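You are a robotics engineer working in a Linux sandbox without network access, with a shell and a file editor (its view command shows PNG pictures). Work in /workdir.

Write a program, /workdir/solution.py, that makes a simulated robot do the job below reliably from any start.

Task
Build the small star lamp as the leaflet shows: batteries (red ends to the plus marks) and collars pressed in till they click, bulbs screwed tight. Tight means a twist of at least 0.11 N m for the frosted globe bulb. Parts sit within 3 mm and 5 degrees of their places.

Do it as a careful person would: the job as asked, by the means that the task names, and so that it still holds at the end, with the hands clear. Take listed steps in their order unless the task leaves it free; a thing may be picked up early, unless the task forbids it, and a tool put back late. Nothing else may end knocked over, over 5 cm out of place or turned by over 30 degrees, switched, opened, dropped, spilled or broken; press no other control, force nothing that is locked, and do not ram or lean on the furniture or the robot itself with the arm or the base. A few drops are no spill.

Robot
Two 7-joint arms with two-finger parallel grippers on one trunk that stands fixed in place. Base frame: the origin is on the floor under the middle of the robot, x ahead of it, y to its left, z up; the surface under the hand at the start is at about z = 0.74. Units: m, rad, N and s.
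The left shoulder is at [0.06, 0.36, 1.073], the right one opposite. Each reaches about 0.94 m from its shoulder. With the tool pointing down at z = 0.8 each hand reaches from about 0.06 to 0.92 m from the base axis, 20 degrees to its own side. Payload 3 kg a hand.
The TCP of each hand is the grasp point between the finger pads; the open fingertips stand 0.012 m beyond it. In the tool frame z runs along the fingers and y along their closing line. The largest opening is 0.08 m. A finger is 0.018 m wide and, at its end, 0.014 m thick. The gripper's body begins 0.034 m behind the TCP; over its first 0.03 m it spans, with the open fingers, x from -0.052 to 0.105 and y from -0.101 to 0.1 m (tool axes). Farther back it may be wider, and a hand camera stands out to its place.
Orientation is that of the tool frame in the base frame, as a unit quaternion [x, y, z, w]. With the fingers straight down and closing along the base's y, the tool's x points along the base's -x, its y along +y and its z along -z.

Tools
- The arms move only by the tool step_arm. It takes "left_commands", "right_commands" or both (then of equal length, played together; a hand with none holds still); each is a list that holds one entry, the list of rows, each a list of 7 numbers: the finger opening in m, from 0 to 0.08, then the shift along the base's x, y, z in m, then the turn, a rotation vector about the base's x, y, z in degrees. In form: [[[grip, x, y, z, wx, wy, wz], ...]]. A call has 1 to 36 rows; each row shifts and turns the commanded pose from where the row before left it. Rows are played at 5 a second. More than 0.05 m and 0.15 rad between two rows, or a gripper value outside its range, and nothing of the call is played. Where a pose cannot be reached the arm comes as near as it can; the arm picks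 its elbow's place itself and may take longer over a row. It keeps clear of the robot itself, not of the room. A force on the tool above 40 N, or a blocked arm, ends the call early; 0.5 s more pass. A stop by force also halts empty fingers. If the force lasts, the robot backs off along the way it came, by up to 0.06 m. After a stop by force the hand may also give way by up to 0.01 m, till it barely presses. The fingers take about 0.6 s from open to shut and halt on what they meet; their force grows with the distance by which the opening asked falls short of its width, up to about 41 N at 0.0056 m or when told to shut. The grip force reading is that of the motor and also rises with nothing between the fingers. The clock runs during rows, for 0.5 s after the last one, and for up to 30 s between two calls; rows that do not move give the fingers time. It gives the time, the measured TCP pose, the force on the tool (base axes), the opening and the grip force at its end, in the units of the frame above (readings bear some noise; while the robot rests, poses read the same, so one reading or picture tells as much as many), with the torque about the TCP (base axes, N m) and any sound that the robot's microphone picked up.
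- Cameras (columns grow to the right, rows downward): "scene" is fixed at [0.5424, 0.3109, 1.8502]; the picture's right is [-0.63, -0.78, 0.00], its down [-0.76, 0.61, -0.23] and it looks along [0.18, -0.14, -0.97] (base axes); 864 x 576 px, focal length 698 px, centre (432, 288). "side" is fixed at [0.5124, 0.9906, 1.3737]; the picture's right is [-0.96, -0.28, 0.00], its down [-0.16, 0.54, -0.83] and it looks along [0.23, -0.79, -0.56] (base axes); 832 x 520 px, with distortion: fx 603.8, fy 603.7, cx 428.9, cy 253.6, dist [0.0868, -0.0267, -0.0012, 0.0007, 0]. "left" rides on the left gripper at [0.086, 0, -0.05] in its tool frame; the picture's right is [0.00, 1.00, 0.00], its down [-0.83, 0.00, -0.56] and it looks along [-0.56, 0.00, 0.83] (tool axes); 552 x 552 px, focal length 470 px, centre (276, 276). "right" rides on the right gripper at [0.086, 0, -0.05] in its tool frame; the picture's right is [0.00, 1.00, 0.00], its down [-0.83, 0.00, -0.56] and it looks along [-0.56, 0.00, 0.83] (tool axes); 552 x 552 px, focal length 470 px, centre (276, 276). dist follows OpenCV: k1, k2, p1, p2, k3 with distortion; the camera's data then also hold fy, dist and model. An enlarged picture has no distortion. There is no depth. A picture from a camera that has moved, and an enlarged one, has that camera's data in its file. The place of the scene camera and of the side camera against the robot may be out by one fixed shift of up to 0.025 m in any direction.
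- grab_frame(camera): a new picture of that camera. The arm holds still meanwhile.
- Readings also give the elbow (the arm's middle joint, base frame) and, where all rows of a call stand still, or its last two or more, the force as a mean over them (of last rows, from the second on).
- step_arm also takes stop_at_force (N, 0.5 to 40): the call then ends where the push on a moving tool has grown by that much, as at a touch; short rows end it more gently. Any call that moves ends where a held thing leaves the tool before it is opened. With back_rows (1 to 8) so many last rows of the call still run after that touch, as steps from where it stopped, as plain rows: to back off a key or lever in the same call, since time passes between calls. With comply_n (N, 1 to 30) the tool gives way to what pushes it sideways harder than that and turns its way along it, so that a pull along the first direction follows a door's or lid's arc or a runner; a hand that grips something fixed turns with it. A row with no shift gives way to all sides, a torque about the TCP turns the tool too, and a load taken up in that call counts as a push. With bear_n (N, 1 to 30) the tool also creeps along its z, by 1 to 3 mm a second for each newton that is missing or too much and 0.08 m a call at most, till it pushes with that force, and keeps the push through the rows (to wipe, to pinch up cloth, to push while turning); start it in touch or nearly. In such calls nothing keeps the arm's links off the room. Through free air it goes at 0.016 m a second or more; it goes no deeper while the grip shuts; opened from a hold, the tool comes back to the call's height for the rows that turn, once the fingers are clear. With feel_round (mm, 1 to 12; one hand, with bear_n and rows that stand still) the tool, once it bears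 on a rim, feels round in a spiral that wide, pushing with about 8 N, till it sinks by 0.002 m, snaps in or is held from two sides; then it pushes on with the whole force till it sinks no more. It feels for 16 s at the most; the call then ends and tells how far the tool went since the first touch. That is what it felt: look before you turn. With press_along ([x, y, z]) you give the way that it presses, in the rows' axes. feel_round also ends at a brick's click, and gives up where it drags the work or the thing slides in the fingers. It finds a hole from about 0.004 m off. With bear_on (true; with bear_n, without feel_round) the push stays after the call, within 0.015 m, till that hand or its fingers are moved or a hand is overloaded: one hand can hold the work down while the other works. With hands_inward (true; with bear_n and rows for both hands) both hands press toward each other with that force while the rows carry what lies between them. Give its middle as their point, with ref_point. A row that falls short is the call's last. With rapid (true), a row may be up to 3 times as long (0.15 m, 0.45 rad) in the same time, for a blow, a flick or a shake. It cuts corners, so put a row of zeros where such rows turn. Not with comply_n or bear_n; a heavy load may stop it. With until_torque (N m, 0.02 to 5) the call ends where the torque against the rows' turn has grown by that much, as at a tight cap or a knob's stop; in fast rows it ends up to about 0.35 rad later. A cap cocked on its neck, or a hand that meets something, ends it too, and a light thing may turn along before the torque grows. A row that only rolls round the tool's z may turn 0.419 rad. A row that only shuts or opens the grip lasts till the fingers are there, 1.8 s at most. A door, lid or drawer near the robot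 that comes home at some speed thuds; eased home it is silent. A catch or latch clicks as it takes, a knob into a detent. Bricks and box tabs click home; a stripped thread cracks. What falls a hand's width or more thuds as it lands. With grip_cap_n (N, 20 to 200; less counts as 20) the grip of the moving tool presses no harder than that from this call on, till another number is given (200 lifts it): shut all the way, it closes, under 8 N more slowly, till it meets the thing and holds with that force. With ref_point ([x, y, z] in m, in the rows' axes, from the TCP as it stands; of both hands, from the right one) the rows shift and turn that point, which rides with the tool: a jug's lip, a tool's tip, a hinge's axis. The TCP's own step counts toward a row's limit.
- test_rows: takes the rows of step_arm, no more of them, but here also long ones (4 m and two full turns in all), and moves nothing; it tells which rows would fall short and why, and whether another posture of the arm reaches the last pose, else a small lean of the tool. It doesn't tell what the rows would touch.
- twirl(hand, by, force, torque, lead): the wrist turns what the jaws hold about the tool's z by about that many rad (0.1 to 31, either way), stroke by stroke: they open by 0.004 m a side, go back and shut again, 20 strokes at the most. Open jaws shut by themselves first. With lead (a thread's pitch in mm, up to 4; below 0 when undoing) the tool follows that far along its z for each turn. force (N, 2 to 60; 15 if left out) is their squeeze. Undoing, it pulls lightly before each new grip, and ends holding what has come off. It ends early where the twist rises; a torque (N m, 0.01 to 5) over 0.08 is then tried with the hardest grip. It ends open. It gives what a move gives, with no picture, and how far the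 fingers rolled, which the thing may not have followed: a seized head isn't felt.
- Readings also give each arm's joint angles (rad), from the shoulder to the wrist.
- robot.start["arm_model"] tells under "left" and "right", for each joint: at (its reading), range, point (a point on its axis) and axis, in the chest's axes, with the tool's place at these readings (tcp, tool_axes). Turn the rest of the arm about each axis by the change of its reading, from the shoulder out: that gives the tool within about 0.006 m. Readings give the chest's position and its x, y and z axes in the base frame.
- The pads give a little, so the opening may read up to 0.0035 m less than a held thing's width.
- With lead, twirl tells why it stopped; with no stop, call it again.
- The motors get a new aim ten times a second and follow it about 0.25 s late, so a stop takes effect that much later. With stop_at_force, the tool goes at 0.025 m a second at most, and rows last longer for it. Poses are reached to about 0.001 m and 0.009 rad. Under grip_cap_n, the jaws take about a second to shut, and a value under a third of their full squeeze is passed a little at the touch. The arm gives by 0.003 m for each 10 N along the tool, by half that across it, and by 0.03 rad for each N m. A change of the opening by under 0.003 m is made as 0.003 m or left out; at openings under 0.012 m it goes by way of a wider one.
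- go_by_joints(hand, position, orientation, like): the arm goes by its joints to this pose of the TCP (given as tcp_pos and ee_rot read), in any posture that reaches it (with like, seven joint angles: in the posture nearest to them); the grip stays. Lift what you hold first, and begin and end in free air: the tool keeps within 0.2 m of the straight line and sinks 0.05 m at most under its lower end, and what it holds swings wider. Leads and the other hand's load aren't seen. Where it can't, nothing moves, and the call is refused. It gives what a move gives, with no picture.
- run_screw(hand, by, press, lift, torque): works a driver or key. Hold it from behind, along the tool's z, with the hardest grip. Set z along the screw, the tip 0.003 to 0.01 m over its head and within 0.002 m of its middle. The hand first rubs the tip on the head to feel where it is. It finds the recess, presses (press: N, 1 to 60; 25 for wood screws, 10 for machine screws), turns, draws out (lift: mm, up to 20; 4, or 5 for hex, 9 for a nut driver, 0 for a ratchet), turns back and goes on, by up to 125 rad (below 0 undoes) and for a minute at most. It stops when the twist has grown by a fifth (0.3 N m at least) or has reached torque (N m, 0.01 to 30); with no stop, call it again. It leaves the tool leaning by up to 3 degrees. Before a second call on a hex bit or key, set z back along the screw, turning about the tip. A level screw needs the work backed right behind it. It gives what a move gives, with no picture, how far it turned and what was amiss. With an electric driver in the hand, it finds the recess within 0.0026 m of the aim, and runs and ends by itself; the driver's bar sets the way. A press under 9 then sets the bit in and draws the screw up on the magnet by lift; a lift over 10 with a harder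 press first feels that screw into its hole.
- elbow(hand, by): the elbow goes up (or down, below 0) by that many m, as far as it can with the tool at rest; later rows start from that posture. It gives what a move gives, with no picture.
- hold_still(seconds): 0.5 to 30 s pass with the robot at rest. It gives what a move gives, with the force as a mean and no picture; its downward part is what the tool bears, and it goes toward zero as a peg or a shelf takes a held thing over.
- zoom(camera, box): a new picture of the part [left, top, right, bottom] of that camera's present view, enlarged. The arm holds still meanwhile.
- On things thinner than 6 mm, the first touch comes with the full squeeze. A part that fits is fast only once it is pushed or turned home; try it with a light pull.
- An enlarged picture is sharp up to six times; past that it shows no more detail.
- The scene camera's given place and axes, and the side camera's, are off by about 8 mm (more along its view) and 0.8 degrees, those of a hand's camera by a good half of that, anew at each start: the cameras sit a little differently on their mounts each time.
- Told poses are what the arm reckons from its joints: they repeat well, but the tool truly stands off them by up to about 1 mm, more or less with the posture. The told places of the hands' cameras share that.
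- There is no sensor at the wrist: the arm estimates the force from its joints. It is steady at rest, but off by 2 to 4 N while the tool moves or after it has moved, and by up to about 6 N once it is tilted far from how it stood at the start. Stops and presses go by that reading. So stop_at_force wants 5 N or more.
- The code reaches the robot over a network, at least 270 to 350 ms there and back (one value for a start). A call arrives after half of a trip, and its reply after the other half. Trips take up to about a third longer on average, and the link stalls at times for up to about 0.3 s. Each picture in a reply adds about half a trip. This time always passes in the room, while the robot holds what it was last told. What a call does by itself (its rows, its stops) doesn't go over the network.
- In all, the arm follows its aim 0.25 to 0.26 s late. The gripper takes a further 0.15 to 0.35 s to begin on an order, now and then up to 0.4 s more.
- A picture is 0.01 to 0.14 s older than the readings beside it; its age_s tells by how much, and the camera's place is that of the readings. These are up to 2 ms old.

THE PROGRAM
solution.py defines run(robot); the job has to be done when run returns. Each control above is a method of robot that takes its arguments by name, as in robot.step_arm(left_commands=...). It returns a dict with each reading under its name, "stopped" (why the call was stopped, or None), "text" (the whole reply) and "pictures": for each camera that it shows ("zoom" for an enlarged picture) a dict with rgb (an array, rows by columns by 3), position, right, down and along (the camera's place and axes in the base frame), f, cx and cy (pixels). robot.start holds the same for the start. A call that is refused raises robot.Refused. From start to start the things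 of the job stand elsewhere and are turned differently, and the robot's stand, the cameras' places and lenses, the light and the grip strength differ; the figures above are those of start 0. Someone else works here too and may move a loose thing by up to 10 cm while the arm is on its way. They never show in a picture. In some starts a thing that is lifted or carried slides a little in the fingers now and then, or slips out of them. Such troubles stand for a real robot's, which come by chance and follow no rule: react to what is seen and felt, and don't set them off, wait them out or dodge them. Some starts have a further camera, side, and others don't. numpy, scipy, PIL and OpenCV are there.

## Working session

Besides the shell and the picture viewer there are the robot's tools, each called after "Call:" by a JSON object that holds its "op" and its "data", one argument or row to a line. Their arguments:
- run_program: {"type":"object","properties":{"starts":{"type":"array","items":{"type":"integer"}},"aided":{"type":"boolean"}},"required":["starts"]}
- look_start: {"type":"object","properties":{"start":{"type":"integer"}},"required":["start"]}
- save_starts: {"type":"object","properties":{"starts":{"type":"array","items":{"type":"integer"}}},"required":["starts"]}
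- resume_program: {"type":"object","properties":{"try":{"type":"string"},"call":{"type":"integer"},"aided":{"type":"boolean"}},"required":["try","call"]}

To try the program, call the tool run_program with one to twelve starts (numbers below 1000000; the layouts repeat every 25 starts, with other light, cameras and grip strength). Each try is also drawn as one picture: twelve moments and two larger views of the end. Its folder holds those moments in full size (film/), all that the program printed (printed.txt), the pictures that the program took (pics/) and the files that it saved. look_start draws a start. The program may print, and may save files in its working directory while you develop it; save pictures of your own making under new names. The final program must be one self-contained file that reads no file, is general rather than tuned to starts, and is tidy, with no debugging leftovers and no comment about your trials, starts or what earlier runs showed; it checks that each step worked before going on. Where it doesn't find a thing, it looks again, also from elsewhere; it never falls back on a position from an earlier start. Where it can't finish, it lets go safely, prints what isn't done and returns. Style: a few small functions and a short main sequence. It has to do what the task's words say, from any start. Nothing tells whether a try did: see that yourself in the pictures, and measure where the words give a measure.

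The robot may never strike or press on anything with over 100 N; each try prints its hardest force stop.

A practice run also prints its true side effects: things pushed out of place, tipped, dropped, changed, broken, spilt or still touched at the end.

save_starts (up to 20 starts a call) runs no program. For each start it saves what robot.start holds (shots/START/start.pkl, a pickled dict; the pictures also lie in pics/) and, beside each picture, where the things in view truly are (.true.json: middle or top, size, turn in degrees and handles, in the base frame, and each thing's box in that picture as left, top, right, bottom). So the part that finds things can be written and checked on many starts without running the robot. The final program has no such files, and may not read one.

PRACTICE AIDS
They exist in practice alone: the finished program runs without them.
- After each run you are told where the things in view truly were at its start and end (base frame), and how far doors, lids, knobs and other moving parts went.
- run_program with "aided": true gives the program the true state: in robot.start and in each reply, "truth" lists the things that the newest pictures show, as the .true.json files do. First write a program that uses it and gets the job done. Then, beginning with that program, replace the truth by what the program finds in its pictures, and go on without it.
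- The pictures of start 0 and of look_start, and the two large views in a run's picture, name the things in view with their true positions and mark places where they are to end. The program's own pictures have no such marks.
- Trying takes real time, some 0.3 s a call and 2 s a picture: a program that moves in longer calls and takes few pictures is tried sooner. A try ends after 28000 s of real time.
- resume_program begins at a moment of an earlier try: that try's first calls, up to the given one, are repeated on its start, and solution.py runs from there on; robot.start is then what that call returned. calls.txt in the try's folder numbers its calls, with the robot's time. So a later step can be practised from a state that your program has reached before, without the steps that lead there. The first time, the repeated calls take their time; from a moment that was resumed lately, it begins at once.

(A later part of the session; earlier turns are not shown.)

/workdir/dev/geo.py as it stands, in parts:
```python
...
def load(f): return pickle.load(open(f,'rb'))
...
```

Call:
{"op": "run_program", "data": {
  "starts": [212,213,214,215,216,217,218,219,220,221,222,223]
}}

```text
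start 212: the program ran to its end; ended at 752 s after 406 calls; force stops 0; side effects: none; picture: runs/039_start212/film.png
truly, at the start (base frame, m): black star pan middle [0.742, 0.131, 0.762], turned -85.0 degrees; copper star face middle [0.763, 0.455, 0.753], turned -70.0 degrees; blue battery middle [0.603, -0.057, 0.753], turned -97.0 degrees; blue battery middle [0.644, -0.062, 0.753], turned -97.0 degrees; brass collar middle [0.742, -0.052, 0.747], turned -69.0 degrees; brass collar middle [0.722, -0.131, 0.747], turned -92.0 degrees; brass collar middle [0.732, -0.217, 0.747], turned -70.0 degrees; brass collar middle [0.592, -0.132, 0.747], turned -62.0 degrees; brass collar middle [0.612, -0.242, 0.747], turned -105.0 degrees; frosted globe bulb middle [0.894, -0.116, 0.773], turned -100.0 degrees; frosted globe bulb middle [0.882, -0.183, 0.773], turned -100.0 degrees; frosted globe bulb middle [0.871, -0.25, 0.773], turned -100.0 degrees; frosted globe bulb middle [0.825, -0.139, 0.773], turned -100.0 degrees; frosted globe bulb middle [0.813, -0.206, 0.773], turned -100.0 degrees; gingerbread fence middle [0.699, -0.397, 0.77], turned -90.0 degrees; battery rest middle [0.623, -0.059, 0.744], turned -97.0 degrees
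truly, at the end (base frame, m): black star pan middle [0.674, 0.138, 0.762], turned -100.0 degrees; copper star face middle [0.663, 0.128, 0.779], turned -172.0 degrees; blue battery middle [0.647, 0.142, 0.756], turned -100.0 degrees; blue battery middle [0.676, 0.137, 0.756], turned -100.0 degrees; brass collar middle [0.595, 0.107, 0.777], turned -72.0 degrees; brass collar middle [0.696, 0.205, 0.777], turned -78.0 degrees; brass collar middle [0.61, 0.193, 0.777], turned -53.0 degrees; brass collar middle [0.672, 0.067, 0.777], turned -68.0 degrees; brass collar middle [0.734, 0.127, 0.777], turned -94.0 degrees; frosted globe bulb middle [0.595, 0.107, 0.797], turned -91.0 degrees; frosted globe bulb middle [0.61, 0.193, 0.797], turned -84.0 degrees; frosted globe bulb middle [0.672, 0.067, 0.797], turned -88.0 degrees; frosted globe bulb middle [0.696, 0.205, 0.797], turned -88.0 degrees; frosted globe bulb middle [0.734, 0.127, 0.797], turned -91.0 degrees; gingerbread fence middle [0.699, -0.397, 0.77], turned -90.0 degrees; flat-topped fir biscuit middle [0.749, -0.402, 0.785], turned -90.0 degrees
fit_collar: the fingers missed the collar

start 213: the program ran to its end; ended at 665 s after 374 calls; force stops 0; side effects: none; picture: runs/039_start213/film.png
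truly, at the start (base frame, m): black star pan middle [0.716, 0.124, 0.762], turned -90.0 degrees; copper star face middle [0.757, 0.464, 0.753], turned -97.0 degrees; blue battery middle [0.6, -0.067, 0.753], turned -72.0 degrees; blue battery middle [0.639, -0.054, 0.753], turned -72.0 degrees; brass collar middle [0.722, -0.075, 0.747], turned -104.0 degrees; brass collar middle [0.747, -0.134, 0.747], turned -89.0 degrees; brass collar middle [0.734, -0.248, 0.747], turned -81.0 degrees; brass collar middle [0.657, -0.142, 0.747], turned -66.0 degrees; brass collar middle [0.646, -0.238, 0.747], turned -120.0 degrees; frosted globe bulb middle [0.882, -0.079, 0.773], turned -87.0 degrees; frosted globe bulb middle [0.885, -0.147, 0.773], turned -87.0 degrees; frosted globe bulb middle [0.889, -0.215, 0.773], turned -87.0 degrees; frosted globe bulb middle [0.82, -0.117, 0.773], turned -87.0 degrees; frosted globe bulb middle [0.823, -0.184, 0.773], turned -87.0 degrees; battery rest middle [0.62, -0.06, 0.744], turned -72.0 degrees; gingerbread fence middle [0.699, -0.397, 0.77], turned -90.0 degrees
truly, at the end (base frame, m): black star pan middle [0.675, 0.148, 0.762], turned -97.0 degrees; copper star face middle [0.664, 0.138, 0.779], turned -169.0 degrees; blue battery middle [0.648, 0.151, 0.756], turned -98.0 degrees; blue battery middle [0.677, 0.147, 0.756], turned -98.0 degrees; brass collar middle [0.597, 0.114, 0.777], turned -98.0 degrees; brass collar middle [0.676, 0.076, 0.777], turned -83.0 degrees; brass collar middle [0.694, 0.216, 0.777], turned -59.0 degrees; brass collar middle [0.609, 0.2, 0.777], turned -52.0 degrees; brass collar middle [0.736, 0.14, 0.777], turned -107.0 degrees; frosted globe bulb middle [0.597, 0.114, 0.797],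 turned -94.0 degrees; frosted globe bulb middle [0.609, 0.2, 0.797], turned -69.0 degrees; frosted globe bulb middle [0.676, 0.076, 0.797], turned -75.0 degrees; frosted globe bulb middle [0.694, 0.216, 0.797], turned -74.0 degrees; frosted globe bulb middle [0.736, 0.14, 0.797], turned -75.0 degrees; gingerbread fence middle [0.699, -0.397, 0.77], turned -90.0 degrees; flat-topped fir biscuit middle [0.749, -0.402, 0.785], turned -90.0 degrees

start 214: the program ran to its end; ended at 668 s after 371 calls; force stops 0; side effects: none; picture: runs/039_start214/film.png
truly, at the start (base frame, m): black star pan middle [0.797, 0.148, 0.762], turned -94.0 degrees; copper star face middle [0.777, 0.462, 0.753], turned -83.0 degrees; blue battery middle [0.63, -0.048, 0.753], turned -89.0 degrees; blue battery middle [0.671, -0.047, 0.753], turned -89.0 degrees; brass collar middle [0.728, -0.06, 0.747], turned -102.0 degrees; brass collar middle [0.729, -0.131, 0.747], turned -85.0 degrees; brass collar middle [0.731, -0.199, 0.747], turned -110.0 degrees; brass collar middle [0.592, -0.132, 0.747], turned -67.0 degrees; brass collar middle [0.673, -0.199, 0.747], turned -60.0 degrees; frosted globe bulb middle [0.866, -0.062, 0.773], turned -92.0 degrees; frosted globe bulb middle [0.863, -0.13, 0.773], turned -92.0 degrees; frosted globe bulb middle [0.861, -0.198, 0.773], turned -92.0 degrees; frosted globe bulb middle [0.801, -0.093, 0.773], turned -92.0 degrees; frosted globe bulb middle [0.798, -0.161, 0.773], turned -92.0 degrees; battery rest middle [0.651, -0.047, 0.744], turned -89.0 degrees; gingerbread fence middle [0.699, -0.397, 0.77], turned -90.0 degrees
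truly, at the end (base frame, m): black star pan middle [0.672, 0.142, 0.762], turned -95.0 degrees; copper star face middle [0.67, 0.142, 0.779], turned -95.0 degrees; blue battery middle [0.644, 0.144, 0.756], turned -95.0 degrees; blue battery middle [0.673, 0.142, 0.756], turned -95.0 degrees; brass collar middle [0.595, 0.105, 0.777], turned -92.0 degrees; brass collar middle [0.675, 0.071, 0.777], turned -80.0 degrees; brass collar middle [0.688, 0.211, 0.777], turned -90.0 degrees; brass collar middle [0.603, 0.192, 0.777], turned -54.0 degrees; brass collar middle [0.733, 0.136, 0.777], turned -47.0 degrees; frosted globe bulb middle [0.595, 0.105, 0.797], turned -82.0 degrees; frosted globe bulb middle [0.675, 0.071, 0.797], turned -83.0 degrees; frosted globe bulb middle [0.603, 0.192, 0.797], turned -68.0 degrees; frosted globe bulb middle [0.733, 0.136, 0.797], turned -86.0 degrees; frosted globe bulb middle [0.688, 0.211, 0.797], turned -74.0 degrees; gingerbread fence middle [0.699, -0.397, 0.77], turned -90.0 degrees; flat-topped fir biscuit middle [0.749, -0.402, 0.785], turned -90.0 degrees

start 215: the program ran to its end; ended at 694 s after 382 calls; force stops 0; side effects: none; picture: runs/039_start215/film.png
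truly, at the start (base frame, m): black star pan middle [0.769, 0.124, 0.762], turned -86.0 degrees; copper star face middle [0.812, 0.417, 0.753], turned -97.0 degrees; blue battery middle [0.587, -0.062, 0.753], turned -87.0 degrees; blue battery middle [0.628, -0.06, 0.753], turned -87.0 degrees; brass collar middle [0.732, -0.071, 0.747], turned -71.0 degrees; brass collar middle [0.707, -0.138, 0.747], turned -82.0 degrees; brass collar middle [0.72, -0.192, 0.747], turned -61.0 degrees; brass collar middle [0.587, -0.149, 0.747], turned -84.0 degrees; brass collar middle [0.65, -0.256, 0.747], turned -106.0 degrees; frosted globe bulb middle [0.869, -0.07, 0.773], turned -73.0 degrees; frosted globe bulb middle [0.888, -0.136, 0.773], turned -73.0 degrees; frosted globe bulb middle [0.908, -0.201, 0.773], turned -73.0 degrees; frosted globe bulb middle [0.817, -0.121, 0.773], turned -73.0 degrees; frosted globe bulb middle [0.837, -0.186, 0.773], turned -73.0 degrees; gingerbread fence middle [0.699, -0.397, 0.77], turned -90.0 degrees; flat-topped fir biscuit middle [0.749, -0.402, 0.785], turned -90.0 degrees
truly, at the end (base frame, m): black star pan middle [0.679, 0.142, 0.762], turned -99.0 degrees; copper star face middle [0.668, 0.132, 0.779], turned -171.0 degrees; blue battery middle [0.652, 0.146, 0.756], turned -98.0 degrees; blue battery middle [0.681, 0.142, 0.756], turned -99.0 degrees; brass collar middle [0.601, 0.11, 0.777], turned -73.0 degrees; brass collar middle [0.614, 0.196, 0.777], turned -74.0 degrees; brass collar middle [0.678, 0.071, 0.777], turned -57.0 degrees; brass collar middle [0.7, 0.21, 0.777], turned -76.0 degrees; brass collar middle [0.74, 0.133, 0.777], turned -83.0 degrees; frosted globe bulb middle [0.614, 0.196,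 0.797], turned -62.0 degrees; frosted globe bulb middle [0.678, 0.071, 0.797], turned -68.0 degrees; frosted globe bulb middle [0.601, 0.11, 0.797], turned -58.0 degrees; frosted globe bulb middle [0.74, 0.133, 0.797], turned -68.0 degrees; frosted globe bulb middle [0.7, 0.21, 0.797], turned -57.0 degrees; gingerbread fence middle [0.699, -0.397, 0.77], turned -90.0 degrees; flat-topped fir biscuit middle [0.749, -0.402, 0.785], turned -90.0 degrees

start 216: the program ran to its end; ended at 706 s after 383 calls; force stops 0; side effects: none; picture: runs/039_start216/film.png
truly, at the start (base frame, m): black star pan middle [0.734, 0.127, 0.762], turned -92.0 degrees; copper star face middle [0.765, 0.481, 0.753], turned -102.0 degrees; blue battery middle [0.638, -0.078, 0.753], turned -79.0 degrees; blue battery middle [0.679, -0.07, 0.753], turned -79.0 degrees; brass collar middle [0.746, -0.058, 0.747], turned -100.0 degrees; brass collar middle [0.745, -0.132, 0.747], turned -90.0 degrees; brass collar middle [0.707, -0.207, 0.747], turned -64.0 degrees; brass collar middle [0.617, -0.154, 0.747], turned -90.0 degrees; brass collar middle [0.618, -0.21, 0.747], turned -107.0 degrees; frosted globe bulb middle [0.883, -0.092, 0.773], turned -92.0 degrees; frosted globe bulb middle [0.881, -0.16, 0.773], turned -92.0 degrees; frosted globe bulb middle [0.88, -0.228, 0.773], turned -92.0 degrees; frosted globe bulb middle [0.818, -0.124, 0.773], turned -92.0 degrees; frosted globe bulb middle [0.816, -0.192, 0.773], turned -92.0 degrees; gingerbread fence middle [0.699, -0.397, 0.77], turned -90.0 degrees; flat-topped fir biscuit middle [0.749, -0.402, 0.785], turned -90.0 degrees
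truly, at the end (base frame, m): black star pan middle [0.677, 0.142, 0.762], turned -97.0 degrees; copper star face middle [0.665, 0.132, 0.779], turned -169.0 degrees; blue battery middle [0.649, 0.146, 0.756], turned -97.0 degrees; blue battery middle [0.678, 0.142, 0.756], turned -98.0 degrees; brass collar middle [0.599, 0.108, 0.777], turned -91.0 degrees; brass collar middle [0.678, 0.071, 0.777], turned -82.0 degrees; brass collar middle [0.737, 0.135, 0.777], turned -51.0 degrees; brass collar middle [0.61, 0.195, 0.777], turned -95.0 degrees; brass collar middle [0.695, 0.211, 0.777], turned -93.0 degrees; frosted globe bulb middle [0.599, 0.108, 0.797], turned -82.0 degrees; frosted globe bulb middle [0.61, 0.195, 0.797], turned -70.0 degrees; frosted globe bulb middle [0.678, 0.071, 0.797], turned -78.0 degrees; frosted globe bulb middle [0.695, 0.211, 0.797], turned -78.0 degrees; frosted globe bulb middle [0.737, 0.135, 0.797], turned -79.0 degrees; gingerbread fence middle [0.699, -0.397, 0.77], turned -90.0 degrees; flat-topped fir biscuit middle [0.749, -0.402, 0.785], turned -90.0 degrees

start 217: the program ran to its end; ended at 703 s after 388 calls; force stops 0; side effects: none; picture: runs/039_start217/film.png
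truly, at the start (base frame, m): black star pan middle [0.769, 0.147, 0.762], turned -98.0 degrees; copper star face middle [0.805, 0.459, 0.753], turned -92.0 degrees; blue battery middle [0.637, -0.052, 0.753], turned -84.0 degrees; blue battery middle [0.678, -0.047, 0.753], turned -83.0 degrees; brass collar middle [0.746, -0.06, 0.747], turned -91.0 degrees; brass collar middle [0.737, -0.114, 0.747], turned -121.0 degrees; brass collar middle [0.604, -0.147, 0.747], turned -64.0 degrees; brass collar middle [0.661, -0.153, 0.747], turned -64.0 degrees; brass collar middle [0.715, -0.221, 0.747], turned -115.0 degrees; frosted globe bulb middle [0.887, -0.101, 0.773], turned -96.0 degrees; frosted globe bulb middle [0.879, -0.169, 0.773], turned -96.0 degrees; frosted globe bulb middle [0.872, -0.236, 0.773], turned -96.0 degrees; frosted globe bulb middle [0.819, -0.128, 0.773], turned -96.0 degrees; frosted globe bulb middle [0.812, -0.196, 0.773], turned -96.0 degrees; gingerbread fence middle [0.699, -0.397, 0.77], turned -90.0 degrees; flat-topped fir biscuit middle [0.749, -0.402, 0.785], turned -90.0 degrees
truly, at the end (base frame, m): black star pan middle [0.681, 0.134, 0.762], turned -106.0 degrees; copper star face middle [0.679, 0.135, 0.779], turned -106.0 degrees; blue battery middle [0.654, 0.142, 0.756], turned -106.0 degrees; blue battery middle [0.682, 0.134, 0.756], turned -106.0 degrees; brass collar middle [0.599, 0.113, 0.777], turned -96.0 degrees; brass collar middle [0.671, 0.064, 0.777], turned -118.0 degrees; brass collar middle [0.623, 0.197, 0.777], turned -62.0 degrees; brass collar middle [0.71, 0.199, 0.777], turned -60.0 degrees; brass collar middle [0.739, 0.117, 0.777], turned -112.0 degrees; frosted globe bulb middle [0.599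, 0.113, 0.797], turned -95.0 degrees; frosted globe bulb middle [0.623, 0.197, 0.797], turned -86.0 degrees; frosted globe bulb middle [0.671, 0.064, 0.797], turned -91.0 degrees; frosted globe bulb middle [0.71, 0.199, 0.797], turned -92.0 degrees; frosted globe bulb middle [0.739, 0.117, 0.797], turned -93.0 degrees; gingerbread fence middle [0.699, -0.397, 0.77], turned -90.0 degrees; flat-topped fir biscuit middle [0.749, -0.402, 0.785], turned -90.0 degrees

start 218: the program ran to its end; ended at 768 s after 420 calls; force stops 0; side effects: none; picture: runs/039_start218/film.png
truly, at the start (base frame, m): black star pan middle [0.741, 0.13, 0.762], turned -86.0 degrees; copper star face middle [0.783, 0.476, 0.753], turned -86.0 degrees; blue battery middle [0.642, -0.053, 0.753], turned -88.0 degrees; blue battery middle [0.683, -0.052, 0.753], turned -88.0 degrees; brass collar middle [0.737, -0.053, 0.747], turned -93.0 degrees; brass collar middle [0.734, -0.147, 0.747], turned -119.0 degrees; brass collar middle [0.715, -0.207, 0.747], turned -96.0 degrees; brass collar middle [0.648, -0.149, 0.747], turned -80.0 degrees; brass collar middle [0.705, -0.262, 0.747], turned -69.0 degrees; frosted globe bulb middle [0.889, -0.099, 0.773], turned -79.0 degrees; frosted globe bulb middle [0.903, -0.166, 0.773], turned -79.0 degrees; frosted globe bulb middle [0.916, -0.233, 0.773], turned -79.0 degrees; frosted globe bulb middle [0.833, -0.145, 0.773], turned -79.0 degrees; frosted globe bulb middle [0.847, -0.212, 0.773], turned -79.0 degrees; gingerbread fence middle [0.699, -0.397, 0.77], turned -90.0 degrees; flat-topped fir biscuit middle [0.749, -0.402, 0.785], turned -90.0 degrees
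truly, at the end (base frame, m): black star pan middle [0.67, 0.148, 0.762], turned -102.0 degrees; copper star face middle [0.659, 0.139, 0.779], turned -173.0 degrees; blue battery middle [0.644, 0.153, 0.756], turned -101.0 degrees; blue battery middle [0.672, 0.147, 0.756], turned -101.0 degrees; brass collar middle [0.591, 0.12, 0.777], turned -96.0 degrees; brass collar middle [0.608, 0.205, 0.777], turned -110.0 degrees; brass collar middle [0.694, 0.215, 0.777], turned -79.0 degrees; brass collar middle [0.666, 0.077, 0.777], turned -84.0 degrees; brass collar middle [0.73, 0.135, 0.777], turned -56.0 degrees; frosted globe bulb middle [0.591, 0.12, 0.797], turned -74.0 degrees; frosted globe bulb middle [0.666, 0.077, 0.797], turned -74.0 degrees; frosted globe bulb middle [0.608, 0.205, 0.797], turned -59.0 degrees; frosted globe bulb middle [0.694, 0.215, 0.797], turned -68.0 degrees; frosted globe bulb middle [0.73, 0.135, 0.797], turned -69.0 degrees; gingerbread fence middle [0.699, -0.397, 0.77], turned -90.0 degrees; flat-topped fir biscuit middle [0.749, -0.402, 0.785], turned -90.0 degrees
fit_collar: the fingers missed the collar

start 219: the program ran to its end; ended at 718 s after 387 calls; force stops 0; side effects: none; picture: runs/039_start219/film.png
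truly, at the start (base frame, m): black star pan middle [0.709, 0.134, 0.762], turned -83.0 degrees; copper star face middle [0.74, 0.464, 0.753], turned -82.0 degrees; blue battery middle [0.601, -0.058, 0.753], turned -91.0 degrees; blue battery middle [0.642, -0.059, 0.753], turned -91.0 degrees; brass collar middle [0.746, -0.057, 0.747], turned -112.0 degrees; brass collar middle [0.71, -0.129, 0.747], turned -76.0 degrees; brass collar middle [0.718, -0.208, 0.747], turned -94.0 degrees; brass collar middle [0.691, -0.058, 0.747], turned -86.0 degrees; brass collar middle [0.602, -0.2, 0.747], turned -82.0 degrees; frosted globe bulb middle [0.881, -0.108, 0.773], turned -77.0 degrees; frosted globe bulb middle [0.897, -0.174, 0.773], turned -77.0 degrees; frosted globe bulb middle [0.913, -0.24, 0.773], turned -77.0 degrees; frosted globe bulb middle [0.827, -0.155, 0.773], turned -77.0 degrees; frosted globe bulb middle [0.842, -0.222, 0.773], turned -77.0 degrees; gingerbread fence middle [0.699, -0.397, 0.77], turned -90.0 degrees; flat-topped fir biscuit middle [0.749, -0.402, 0.785], turned -90.0 degrees
truly, at the end (base frame, m): black star pan middle [0.671, 0.132, 0.762], turned -109.0 degrees; copper star face middle [0.659, 0.124, 0.779], turned 179.0 degrees; blue battery middle [0.645, 0.141, 0.756], turned -109.0 degrees; blue battery middle [0.673, 0.132, 0.756], turned -109.0 degrees; brass collar middle [0.588, 0.115, 0.777], turned -124.0 degrees; brass collar middle [0.658, 0.062, 0.777], turned -89.0 degrees; brass collar middle [0.729, 0.112, 0.777], turned -92.0 degrees; brass collar middle [0.617, 0.197, 0.777], turned -95.0 degrees; brass collar middle [0.704, 0.196, 0.777], turned -80.0 degrees; frosted globe bulb middle [0.617,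 0.197, 0.797], turned -72.0 degrees; frosted globe bulb middle [0.658, 0.062, 0.797], turned -78.0 degrees; frosted globe bulb middle [0.588, 0.115, 0.797], turned -69.0 degrees; frosted globe bulb middle [0.729, 0.112, 0.797], turned -78.0 degrees; frosted globe bulb middle [0.704, 0.196, 0.797], turned -68.0 degrees; gingerbread fence middle [0.699, -0.397, 0.77], turned -90.0 degrees; flat-topped fir biscuit middle [0.749, -0.402, 0.785], turned -90.0 degrees

start 220: the program ran to its end; ended at 699 s after 383 calls; force stops 0; side effects: none; picture: runs/039_start220/film.png
truly, at the start (base frame, m): black star pan middle [0.749, 0.142, 0.762], turned -83.0 degrees; copper star face middle [0.768, 0.45, 0.753], turned -103.0 degrees; blue battery middle [0.589, -0.049, 0.753], turned -107.0 degrees; blue battery middle [0.629, -0.061, 0.753], turned -107.0 degrees; brass collar middle [0.709, -0.043, 0.747], turned -57.0 degrees; brass collar middle [0.709, -0.13, 0.747], turned -91.0 degrees; brass collar middle [0.725, -0.21, 0.747], turned -115.0 degrees; brass collar middle [0.598, -0.132, 0.747], turned -74.0 degrees; brass collar middle [0.603, -0.197, 0.747], turned -67.0 degrees; frosted globe bulb middle [0.892, -0.105, 0.773], turned -97.0 degrees; frosted globe bulb middle [0.884, -0.172, 0.773], turned -97.0 degrees; frosted globe bulb middle [0.876, -0.24, 0.773], turned -97.0 degrees; frosted globe bulb middle [0.824, -0.131, 0.773], turned -97.0 degrees; frosted globe bulb middle [0.816, -0.198, 0.773], turned -97.0 degrees; gingerbread fence middle [0.699, -0.397, 0.77], turned -90.0 degrees; flat-topped fir biscuit middle [0.749, -0.402, 0.785], turned -90.0 degrees
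truly, at the end (base frame, m): black star pan middle [0.666, 0.143, 0.762], turned -103.0 degrees; copper star face middle [0.654, 0.134, 0.779], turned -175.0 degrees; blue battery middle [0.639, 0.149, 0.756], turned -103.0 degrees; blue battery middle [0.668, 0.143, 0.756], turned -103.0 degrees; brass collar middle [0.585, 0.117, 0.777], turned -66.0 degrees; brass collar middle [0.605, 0.202, 0.777], turned -87.0 degrees; brass collar middle [0.726, 0.129, 0.777], turned -108.0 degrees; brass collar middle [0.66, 0.072, 0.777], turned -85.0 degrees; brass collar middle [0.692, 0.209, 0.777], turned -58.0 degrees; frosted globe bulb middle [0.585, 0.117, 0.797], turned -91.0 degrees; frosted globe bulb middle [0.605, 0.202, 0.797], turned -82.0 degrees; frosted globe bulb middle [0.66, 0.072, 0.797], turned -88.0 degrees; frosted globe bulb middle [0.692, 0.209, 0.797], turned -88.0 degrees; frosted globe bulb middle [0.726, 0.129, 0.797], turned -90.0 degrees; gingerbread fence middle [0.699, -0.397, 0.77], turned -90.0 degrees; flat-topped fir biscuit middle [0.749, -0.402, 0.785], turned -90.0 degrees

start 221: the program ran to its end; ended at 706 s after 389 calls; force stops 0; side effects: none; picture: runs/039_start221/film.png
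truly, at the start (base frame, m): black star pan middle [0.812, 0.126, 0.762], turned -93.0 degrees; copper star face middle [0.734, 0.423, 0.753], turned -80.0 degrees; blue battery middle [0.6, -0.031, 0.753], turned -61.0 degrees; blue battery middle [0.637, -0.011, 0.753], turned -61.0 degrees; brass collar middle [0.712, -0.073, 0.747], turned -108.0 degrees; brass collar middle [0.721, -0.141, 0.747], turned -65.0 degrees; brass collar middle [0.709, -0.232, 0.747], turned -95.0 degrees; brass collar middle [0.639, -0.112, 0.747], turned -90.0 degrees; brass collar middle [0.606, -0.172, 0.747], turned -109.0 degrees; frosted globe bulb middle [0.876, -0.097, 0.773], turned -95.0 degrees; frosted globe bulb middle [0.87, -0.165, 0.773], turned -95.0 degrees; frosted globe bulb middle [0.865, -0.233, 0.773], turned -95.0 degrees; frosted globe bulb middle [0.809, -0.126, 0.773], turned -95.0 degrees; frosted globe bulb middle [0.804, -0.194, 0.773], turned -95.0 degrees; battery rest middle [0.618, -0.021, 0.744], turned -61.0 degrees; gingerbread fence middle [0.699, -0.397, 0.77], turned -90.0 degrees
truly, at the end (base frame, m): black star pan middle [0.675, 0.138, 0.762], turned -111.0 degrees; copper star face middle [0.661, 0.131, 0.779], turned 177.0 degrees; blue battery middle [0.649, 0.148, 0.756], turned -112.0 degrees; blue battery middle [0.676, 0.137, 0.756], turned -111.0 degrees; brass collar middle [0.591, 0.124, 0.777], turned -121.0 degrees; brass collar middle [0.658, 0.069, 0.777], turned -75.0 degrees; brass collar middle [0.71, 0.2, 0.777], turned -89.0 degrees; brass collar middle [0.623, 0.205, 0.777], turned -97.0 degrees; brass collar middle [0.732, 0.115, 0.777], turned -118.0 degrees; frosted globe bulb middle [0.591, 0.124, 0.797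], turned -99.0 degrees; frosted globe bulb middle [0.623, 0.205, 0.797], turned -89.0 degrees; frosted globe bulb middle [0.658, 0.069, 0.797], turned -96.0 degrees; frosted globe bulb middle [0.71, 0.2, 0.797], turned -96.0 degrees; frosted globe bulb middle [0.732, 0.115, 0.797], turned -96.0 degrees; gingerbread fence middle [0.699, -0.397, 0.77], turned -90.0 degrees; flat-topped fir biscuit middle [0.749, -0.402, 0.785], turned -90.0 degrees

start 222: the program ran to its end; ended at 799 s after 433 calls; force stops 1, the hardest at 56 N; side effects: none; picture: runs/039_start222/film.png
truly, at the start (base frame, m): black star pan middle [0.781, 0.153, 0.762], turned -94.0 degrees; copper star face middle [0.83, 0.462, 0.753], turned -93.0 degrees; blue battery middle [0.609, -0.07, 0.753], turned -71.0 degrees; blue battery middle [0.648, -0.057, 0.753], turned -70.0 degrees; brass collar middle [0.731, -0.047, 0.747], turned -105.0 degrees; brass collar middle [0.735, -0.12, 0.747], turned -81.0 degrees; brass collar middle [0.724, -0.242, 0.747], turned -111.0 degrees; brass collar middle [0.588, -0.152, 0.747], turned -77.0 degrees; brass collar middle [0.677, -0.141, 0.747], turned -122.0 degrees; frosted globe bulb middle [0.864, -0.076, 0.773], turned -69.0 degrees; frosted globe bulb middle [0.889, -0.14, 0.773], turned -69.0 degrees; frosted globe bulb middle [0.913, -0.203, 0.773], turned -69.0 degrees; frosted globe bulb middle [0.817, -0.131, 0.773], turned -69.0 degrees; frosted globe bulb middle [0.841, -0.194, 0.773], turned -69.0 degrees; gingerbread fence middle [0.699, -0.397, 0.77], turned -90.0 degrees; battery rest middle [0.628, -0.063, 0.744], turned -71.0 degrees
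truly, at the end (base frame, m): black star pan middle [0.678, 0.138, 0.762], turned -110.0 degrees; copper star face middle [0.677, 0.139, 0.779], turned -110.0 degrees; blue battery middle [0.652, 0.148, 0.756], turned -110.0 degrees; blue battery middle [0.679, 0.138, 0.756], turned -110.0 degrees; brass collar middle [0.595, 0.123, 0.777], turned -111.0 degrees; brass collar middle [0.663, 0.069, 0.777], turned -93.0 degrees; brass collar middle [0.712, 0.201, 0.777], turned -103.0 degrees; brass collar middle [0.735, 0.117, 0.777], turned -87.0 degrees; brass collar middle [0.625, 0.204, 0.777], turned -121.0 degrees; frosted globe bulb middle [0.663, 0.069, 0.797], turned -78.0 degrees; frosted globe bulb middle [0.625, 0.204, 0.797], turned -63.0 degrees; frosted globe bulb middle [0.595, 0.123, 0.797], turned -66.0 degrees; frosted globe bulb middle [0.735, 0.117, 0.797], turned -73.0 degrees; frosted globe bulb middle [0.712, 0.201, 0.797], turned -62.0 degrees; gingerbread fence middle [0.699, -0.397, 0.77], turned -90.0 degrees; flat-topped fir biscuit middle [0.749, -0.402, 0.785], turned -90.0 degrees
lay_face: the fingers missed the face
lay_face: the face slipped out of the fingers
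gather: the left hand was stopped on its way

start 223: the program ran to its end; ended at 655 s after 374 calls; force stops 0; side effects: none; picture: runs/039_start223/film.png
truly, at the start (base frame, m): black star pan middle [0.795, 0.155, 0.762], turned -94.0 degrees; copper star face middle [0.806, 0.452, 0.753], turned -84.0 degrees; blue battery middle [0.595, -0.042, 0.753], turned -102.0 degrees; blue battery middle [0.635, -0.051, 0.753], turned -102.0 degrees; brass collar middle [0.701, -0.057, 0.747], turned -118.0 degrees; brass collar middle [0.74, -0.118, 0.747], turned -89.0 degrees; brass collar middle [0.609, -0.124, 0.747], turned -76.0 degrees; brass collar middle [0.741, -0.2, 0.747], turned -86.0 degrees; brass collar middle [0.639, -0.222, 0.747], turned -81.0 degrees; frosted globe bulb middle [0.867, -0.061, 0.773], turned -85.0 degrees; frosted globe bulb middle [0.873, -0.129, 0.773], turned -85.0 degrees; frosted globe bulb middle [0.879, -0.197, 0.773], turned -85.0 degrees; frosted globe bulb middle [0.806, -0.101, 0.773], turned -85.0 degrees; frosted globe bulb middle [0.812, -0.168, 0.773], turned -85.0 degrees; gingerbread fence middle [0.699, -0.397, 0.77], turned -90.0 degrees; flat-topped fir biscuit middle [0.749, -0.402, 0.785], turned -90.0 degrees
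truly, at the end (base frame, m): black star pan middle [0.681, 0.143, 0.762], turned -110.0 degrees; copper star face middle [0.68, 0.143, 0.779], turned -110.0 degrees; blue battery middle [0.655, 0.152, 0.756], turned -110.0 degrees; blue battery middle [0.682, 0.142, 0.756], turned -110.0 degrees; brass collar middle [0.597, 0.127, 0.777], turned -118.0 degrees; brass collar middle [0.666, 0.073, 0.777], turned -98.0 degrees; brass collar middle [0.627, 0.209, 0.777], turned -80.0 degrees; brass collar middle [0.738, 0.122, 0.777], turned -88.0 degrees; brass collar middle [0.714, 0.206, 0.777], turned -77.0 degrees; frosted globe bulb middle [0.597, 0.127, 0.797], turned -91.0 degrees; frosted globe bulb middle [0.627, 0.209, 0.797], turned -81.0 degrees; frosted globe bulb middle [0.666, 0.073, 0.797], turned -86.0 degrees; frosted globe bulb middle [0.714, 0.206, 0.797], turned -85.0 degrees; frosted globe bulb middle [0.738, 0.122, 0.797], turned -87.0 degrees; gingerbread fence middle [0.699, -0.397, 0.77], turned -90.0 degrees; flat-topped fir biscuit middle [0.749, -0.402, 0.785], turned -90.0 degrees
```

```bash
cd /workdir/runs/039_start222; ls; ls film; cat printed.txt; sed -n 55,125p calls.txt | cut -c1-260
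```

```text
calls.txt
film
film.png
pics
printed.txt
solution.py
00_0s.png
01_37s.png
02_61s.png
03_100s.png
04_152s.png
05_194s.png
06_272s.png
07_337s.png
08_467s.png
09_646s.png
10_718s.png
11_799s.png
lay_face: the fingers missed the face
lay_face: the face slipped out of the fingers
gather: the left hand was stopped on its way
55 96.8 s step_arm
56 98.8 s step_arm
57 100.3 s step_arm
58 101.8 s step_arm
59 104.5 s step_arm
60 107.9 s step_arm
61 108.2 s grab_frame
62 111.6 s step_arm
63 112.0 s grab_frame
64 115.5 s step_arm
65 115.8 s grab_frame
66 119.2 s step_arm
67 119.5 s grab_frame
68 128.1 s step_arm
69 128.5 s grab_frame
70 132.0 s step_arm
71 132.4 s grab_frame
72 135.8 s step_arm
73 136.2 s grab_frame
74 139.6 s step_arm
75 140.0 s grab_frame
76 144.3 s step_arm
77 147.6 s step_arm
78 147.9 s grab_frame
79 152.4 s step_arm
80 152.7 s grab_frame
81 155.0 s step_arm
82 155.3 s grab_frame
83 157.3 s step_arm
84 158.5 s step_arm
85 160.5 s step_arm
86 162.4 s step_arm
87 162.8 s grab_frame
88 164.6 s step_arm
89 166.0 s step_arm
90 167.5 s step_arm
91 170.6 s step_arm
92 173.7 s step_arm
93 174.0 s grab_frame
94 177.5 s step_arm
95 177.8 s grab_frame
96 181.3 s step_arm
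97 181.7 s grab_frame
98 185.1 s step_arm
99 185.5 s grab_frame
100 193.8 s step_arm
101 194.2 s grab_frame
102 197.6 s step_arm
103 197.9 s grab_frame
104 201.4 s step_arm
105 201.7 s grab_frame
106 205.2 s step_arm
107 205.6 s grab_frame
108 214.3 s step_arm
109 218.5 s step_arm
110 221.8 s step_arm
111 222.1 s grab_frame
112 225.8 s step_arm
113 226.1 s grab_frame
114 228.1 s step_arm
115 228.4 s grab_frame
116 230.5 s step_arm
117 231.5 s step_arm
118 233.6 s step_arm
119 235.5 s step_arm
120 235.9 s grab_frame
121 239.3 s step_arm
122 239.6 s grab_frame
123 240.2 s grab_frame
124 241.5 s step_arm
125 241.9 s grab_frame
```

View /workdir/runs/039_start222/film.png

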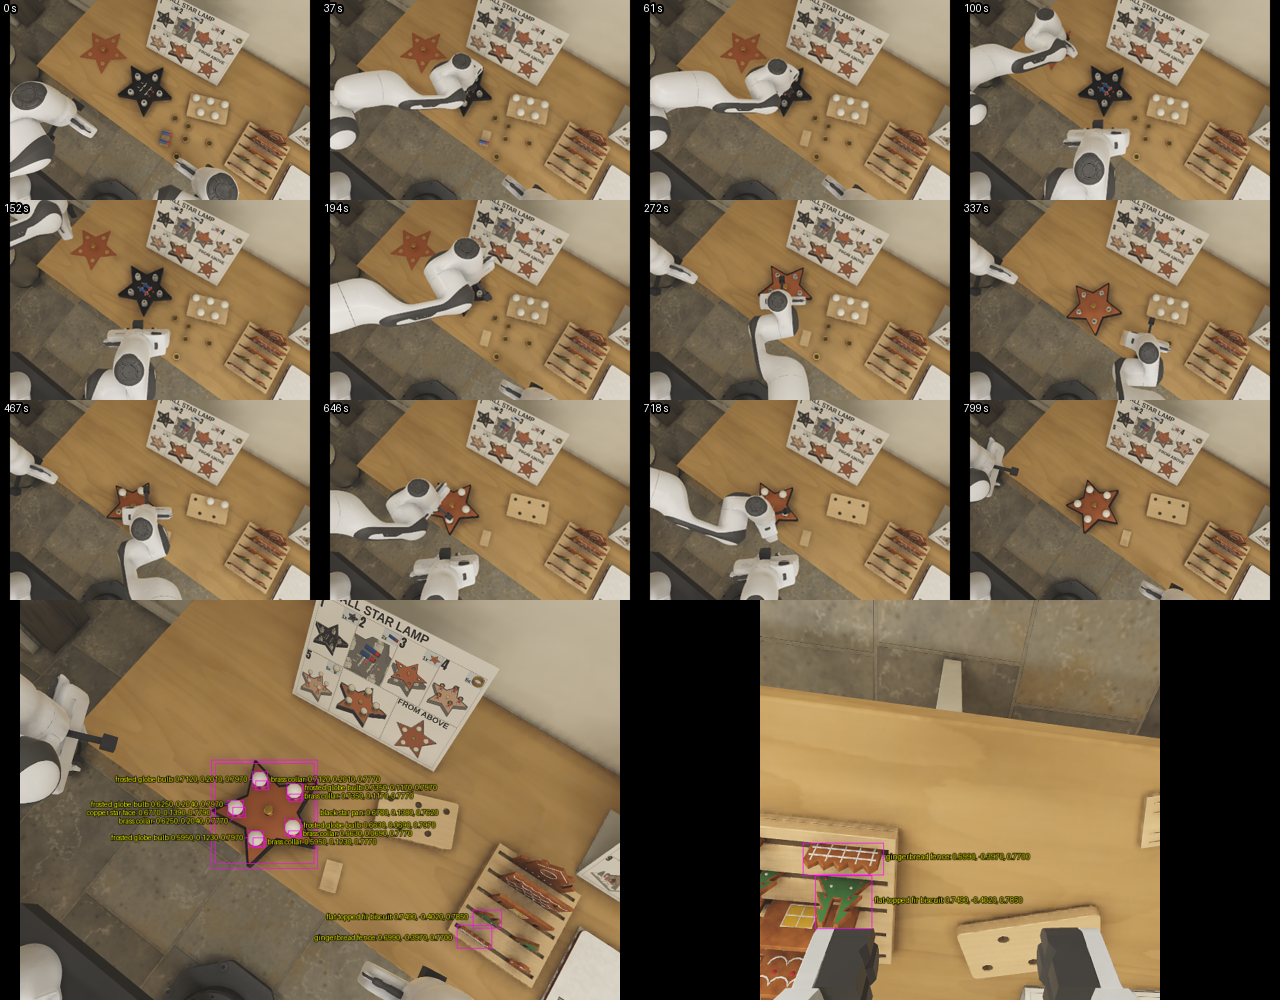

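```bash
cd /workdir/runs/039_start222; ls pics | sed -n 1,90p | grep png | tr '\n' ' '; python3 - <<'E'
import json,glob
for f in sorted(glob.glob('pics/*.json'))[24:48]:
    d=json.load(open(f)); print(f,{k:d[k] for k in d if k in('position','along','down')})
E
```

```text
000_left.png 000_right.png 000_scene.png 000_side.png 004_left.png 006_left.png 009_left.png 011_left.png 014_left.png 019_left.png 021_left.png 024_left.png 033_left.png 038_left.png 040_left.png 043_left.png 054_right.png 056_right.png 059_right.png 061_right.png 064_left.png 066_left.png 078_left.png 080_left.png 083_left.png 085_left.png 088_left.png 090_left.png 093_left.png 095_left.png 099_right.png 102_left.png 104_left.png 110_left.png 117_left.png 119_left.png 122_left.png 124_left.png 127_left.png 129_left.png 131_left.png 134_left.png 139_right.png 141_left.png 143_left.png pics/083_left.json {'position': [0.8069, 0.403, 1.0256], 'down': [-0.1169, -0.8193, 0.5614], 'along': [-0.0851, -0.5549, -0.8275]}
pics/085_left.json {'position': [0.9105, 0.2372, 1.0362], 'down': [-0.8525, 0.124, 0.5078], 'along': [-0.5036, 0.0656, -0.8614]}
pics/088_left.json {'position': [0.7261, 0.0102, 1.0271], 'down': [0.2355, 0.7929, 0.5621], 'along': [0.1621, 0.5382, -0.8271]}
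pics/090_left.json {'position': [0.6252, 0.1931, 1.0261], 'down': [0.7979, -0.2313, 0.5567], 'along': [0.5332, -0.1598, -0.8307]}
pics/093_left.json {'position': [0.8094, 0.2956, 1.0271], 'down': [-0.2314, -0.7932, 0.5632], 'along': [-0.1573, -0.5408, -0.8263]}
pics/095_left.json {'position': [0.8916, 0.1148, 1.035], 'down': [-0.8266, 0.2457, 0.5064], 'along': [-0.4857, 0.1433, -0.8623]}
pics/099_right.json {'position': [0.4925, -0.0474, 1.0223], 'down': [0.4005, 0.2899, 0.8692], 'along': [0.7068, 0.5058, -0.4944]}
pics/102_left.json {'position': [0.6834, 0.5627, 1.0624], 'down': [0.6647, -0.4988, 0.5563], 'along': [0.4443, -0.3348, -0.831]}
pics/104_left.json {'position': [0.685, 0.5238, 0.9636], 'down': [0.8254, -0.043, 0.5629], 'along': [0.5623, -0.0265, -0.8266]}
pics/110_left.json {'position': [0.7147, 0.5222, 0.8102], 'down': [0.8253, -0.044, 0.563], 'along': [0.5624, -0.0266, -0.8265]}
pics/117_left.json {'position': [0.7599, 0.1267, 1.0265], 'down': [0.1001, 0.8207, 0.5626], 'along': [0.0685, 0.5584, -0.8267]}
pics/119_left.json {'position': [0.6329, 0.2916, 1.0265], 'down': [0.8219, -0.0973, 0.5612], 'along': [0.5575, -0.0642, -0.8277]}
pics/122_left.json {'position': [0.797, 0.4214, 1.0269], 'down': [-0.1002, -0.8242, 0.5573], 'along': [-0.0698, -0.5529, -0.8303]}
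pics/124_left.json {'position': [0.9163, 0.2584, 1.0308], 'down': [-0.8351, 0.0988, 0.5412], 'along': [-0.5377, 0.0619, -0.8409]}
pics/127_left.json {'position': [0.7254, 0.0103, 1.0263], 'down': [0.2342, 0.7957, 0.5585], 'along': [0.1583, 0.5357, -0.8295]}
pics/129_left.json {'position': [0.6258, 0.1931, 1.0257], 'down': [0.794, -0.2338, 0.5611], 'along': [0.5386, -0.157, -0.8277]}
pics/131_left.json {'position': [0.8101, 0.2956, 1.0264], 'down': [-0.2328, -0.7926, 0.5637], 'along': [-0.1593, -0.5406, -0.8261]}
pics/134_left.json {'position': [0.8919, 0.1166, 1.0356], 'down': [-0.8265, 0.2397, 0.5095], 'along': [-0.4896, 0.1409, -0.8605]}
pics/139_right.json {'position': [0.4946, -0.0627, 1.0222], 'down': [0.4178, 0.2687, 0.8679], 'along': [0.6903, 0.5271, -0.4955]}
pics/141_left.json {'position': [0.6614, 0.6096, 1.062], 'down': [0.6941, -0.4414, 0.5687], 'along': [0.4859, -0.2955, -0.8225]}
pics/143_left.json {'position': [0.6862, 0.5206, 0.9622], 'down': [0.8245, -0.0389, 0.5644], 'along': [0.5642, -0.0176, -0.8255]}
pics/149_left.json {'position': [0.7162, 0.5213, 0.8101], 'down': [0.8281, -0.0444, 0.5589], 'along': [0.5582, -0.0274, -0.8292]}
pics/151_left.json {'position': [0.6828, 0.1586, 0.8986], 'down': [0.8266, -0.0641, 0.5592], 'along': [0.5573, -0.0464, -0.8291]}
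pics/152_right.json {'position': [0.4949, -0.0626, 1.0221], 'down': [0.418, 0.2689, 0.8677], 'along': [0.6901, 0.5271, -0.4958]}
```

```bash
cd /workdir; cat > solution.py <<'E'
def run(robot):
    print(robot.start["text"])
    robot.grab_frame(camera="scene"); robot.grab_frame(camera="side"); robot.grab_frame(camera="left"); robot.grab_frame(camera="right")
E
```

```text
(no output)
```

Call:
{"op": "resume_program", "data": {
  "try": "039_start222",
  "call": 108
}}

```text
start 222: the program ran to its end; ended at 216 s after 4 calls; force stops 1, the hardest at 56 N; side effects: none; picture: runs/040_start222/film.png
truly, at the start (base frame, m): black star pan middle [0.781, 0.153, 0.762], turned -94.0 degrees; copper star face middle [0.83, 0.462, 0.753], turned -93.0 degrees; blue battery middle [0.609, -0.07, 0.753], turned -71.0 degrees; blue battery middle [0.648, -0.057, 0.753], turned -70.0 degrees; brass collar middle [0.731, -0.047, 0.747], turned -105.0 degrees; brass collar middle [0.735, -0.12, 0.747], turned -81.0 degrees; brass collar middle [0.724, -0.242, 0.747], turned -111.0 degrees; brass collar middle [0.588, -0.152, 0.747], turned -77.0 degrees; brass collar middle [0.677, -0.141, 0.747], turned -122.0 degrees; frosted globe bulb middle [0.864, -0.076, 0.773], turned -69.0 degrees; frosted globe bulb middle [0.889, -0.14, 0.773], turned -69.0 degrees; frosted globe bulb middle [0.913, -0.203, 0.773], turned -69.0 degrees; frosted globe bulb middle [0.817, -0.131, 0.773], turned -69.0 degrees; frosted globe bulb middle [0.841, -0.194, 0.773], turned -69.0 degrees; gingerbread fence middle [0.699, -0.397, 0.77], turned -90.0 degrees; battery rest middle [0.628, -0.063, 0.744], turned -71.0 degrees
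truly, at the end (base frame, m): black star pan middle [0.782, 0.152, 0.762], turned -94.0 degrees; copper star face middle [0.815, 0.514, 0.753], turned -93.0 degrees; blue battery middle [0.754, 0.154, 0.756], turned -94.0 degrees; blue battery middle [0.784, 0.152, 0.756], turned -94.0 degrees; brass collar middle [0.731, -0.047, 0.747], turned -105.0 degrees; brass collar middle [0.735, -0.12, 0.747], turned -81.0 degrees; brass collar middle [0.724, -0.242, 0.747], turned -111.0 degrees; brass collar middle [0.588, -0.152, 0.747], turned -77.0 degrees; brass collar middle [0.677, -0.141, 0.747], turned -122.0 degrees; frosted globe bulb middle [0.864, -0.076, 0.773], turned -69.0 degrees; frosted globe bulb middle [0.889, -0.14, 0.773], turned -69.0 degrees; frosted globe bulb middle [0.913, -0.203, 0.773], turned -69.0 degrees; frosted globe bulb middle [0.817, -0.131, 0.773], turned -69.0 degrees; frosted globe bulb middle [0.841, -0.194, 0.773], turned -69.0 degrees; battery rest middle [0.628, -0.063, 0.744], turned -70.0 degrees; gingerbread fence middle [0.699, -0.397, 0.77], turned -90.0 degrees
time_s: 214.3
left_tcp_pos: [0.617, -0.1966, 0.9709]
left_ee_rot: [-0.082, 0.991, -0.097, 0.049]
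left_ft_force: [-1.1, -2.6, -0.2]
left_torque: [0.1, -0.03, -0.05]
left_opening: 0.008
left_grip_force: 0.1
left_joint angles: [0.056, 1.405, 1.553, 1.187, -1.461, 1.405, 1.412]
left_elbow: [0.3668, 0.2601, 1.124]
right_tcp_pos: [0.5214, -0.3127, 0.9897]
right_ee_rot: [-0.062, 0.998, 0.017, 0.0]
right_ft_force: [-1.7, 1.1, 0.3]
right_torque: [-0.12, -0.36, 0.02]
right_opening: 0.08
right_grip_force: 0.0
right_joint angles: [0.281, -0.138, -0.187, 2.456, 0.012, 0.824, -0.037]
right_elbow: [0.0989, -0.365, 1.397]
left joints allow a turn about the tool's z of: [5.061, -0.524]
chest position: [-0.0004, -0.0004, 1.073]
chest axes: [[1.0, 0.0, 0.0004], [0.0, 1.0, 0.0004], [-0.0004, -0.0004, 1.0]]
stops so far: 1, the hardest at 56 N
stopped in row 30 (left hand): the force on the tool passed its limit at 56 N (the readings are from after the stop) (hand on the other arm); the commanded pose is now the measured one
```

```bash
cd /workdir; cp runs/039_start222/solution.py solution.py; ls runs/040_start222/pics | grep png; python3 - <<'E'
import cv2,glob,numpy as np
fs=sorted(glob.glob('/workdir/runs/040_start222/pics/*_side.png'))[-1:]+sorted(glob.glob('/workdir/runs/040_start222/pics/*_scene.png'))[-1:]
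ims=[cv2.imread(f) for f in fs]; print(fs)
ims=[cv2.resize(i,(780,int(780*i.shape[0]/i.shape[1]))) for i in ims]
h=max(i.shape[0] for i in ims)
cv2.imwrite('/workdir/view/v.png',np.hstack([np.pad(i,((0,h-i.shape[0]),(0,0),(0,0))) for i in ims]))
E
```

```text
137_scene.png
138_side.png
139_left.png
140_right.png
['/workdir/runs/040_start222/pics/138_side.png', '/workdir/runs/040_start222/pics/137_scene.png']
```

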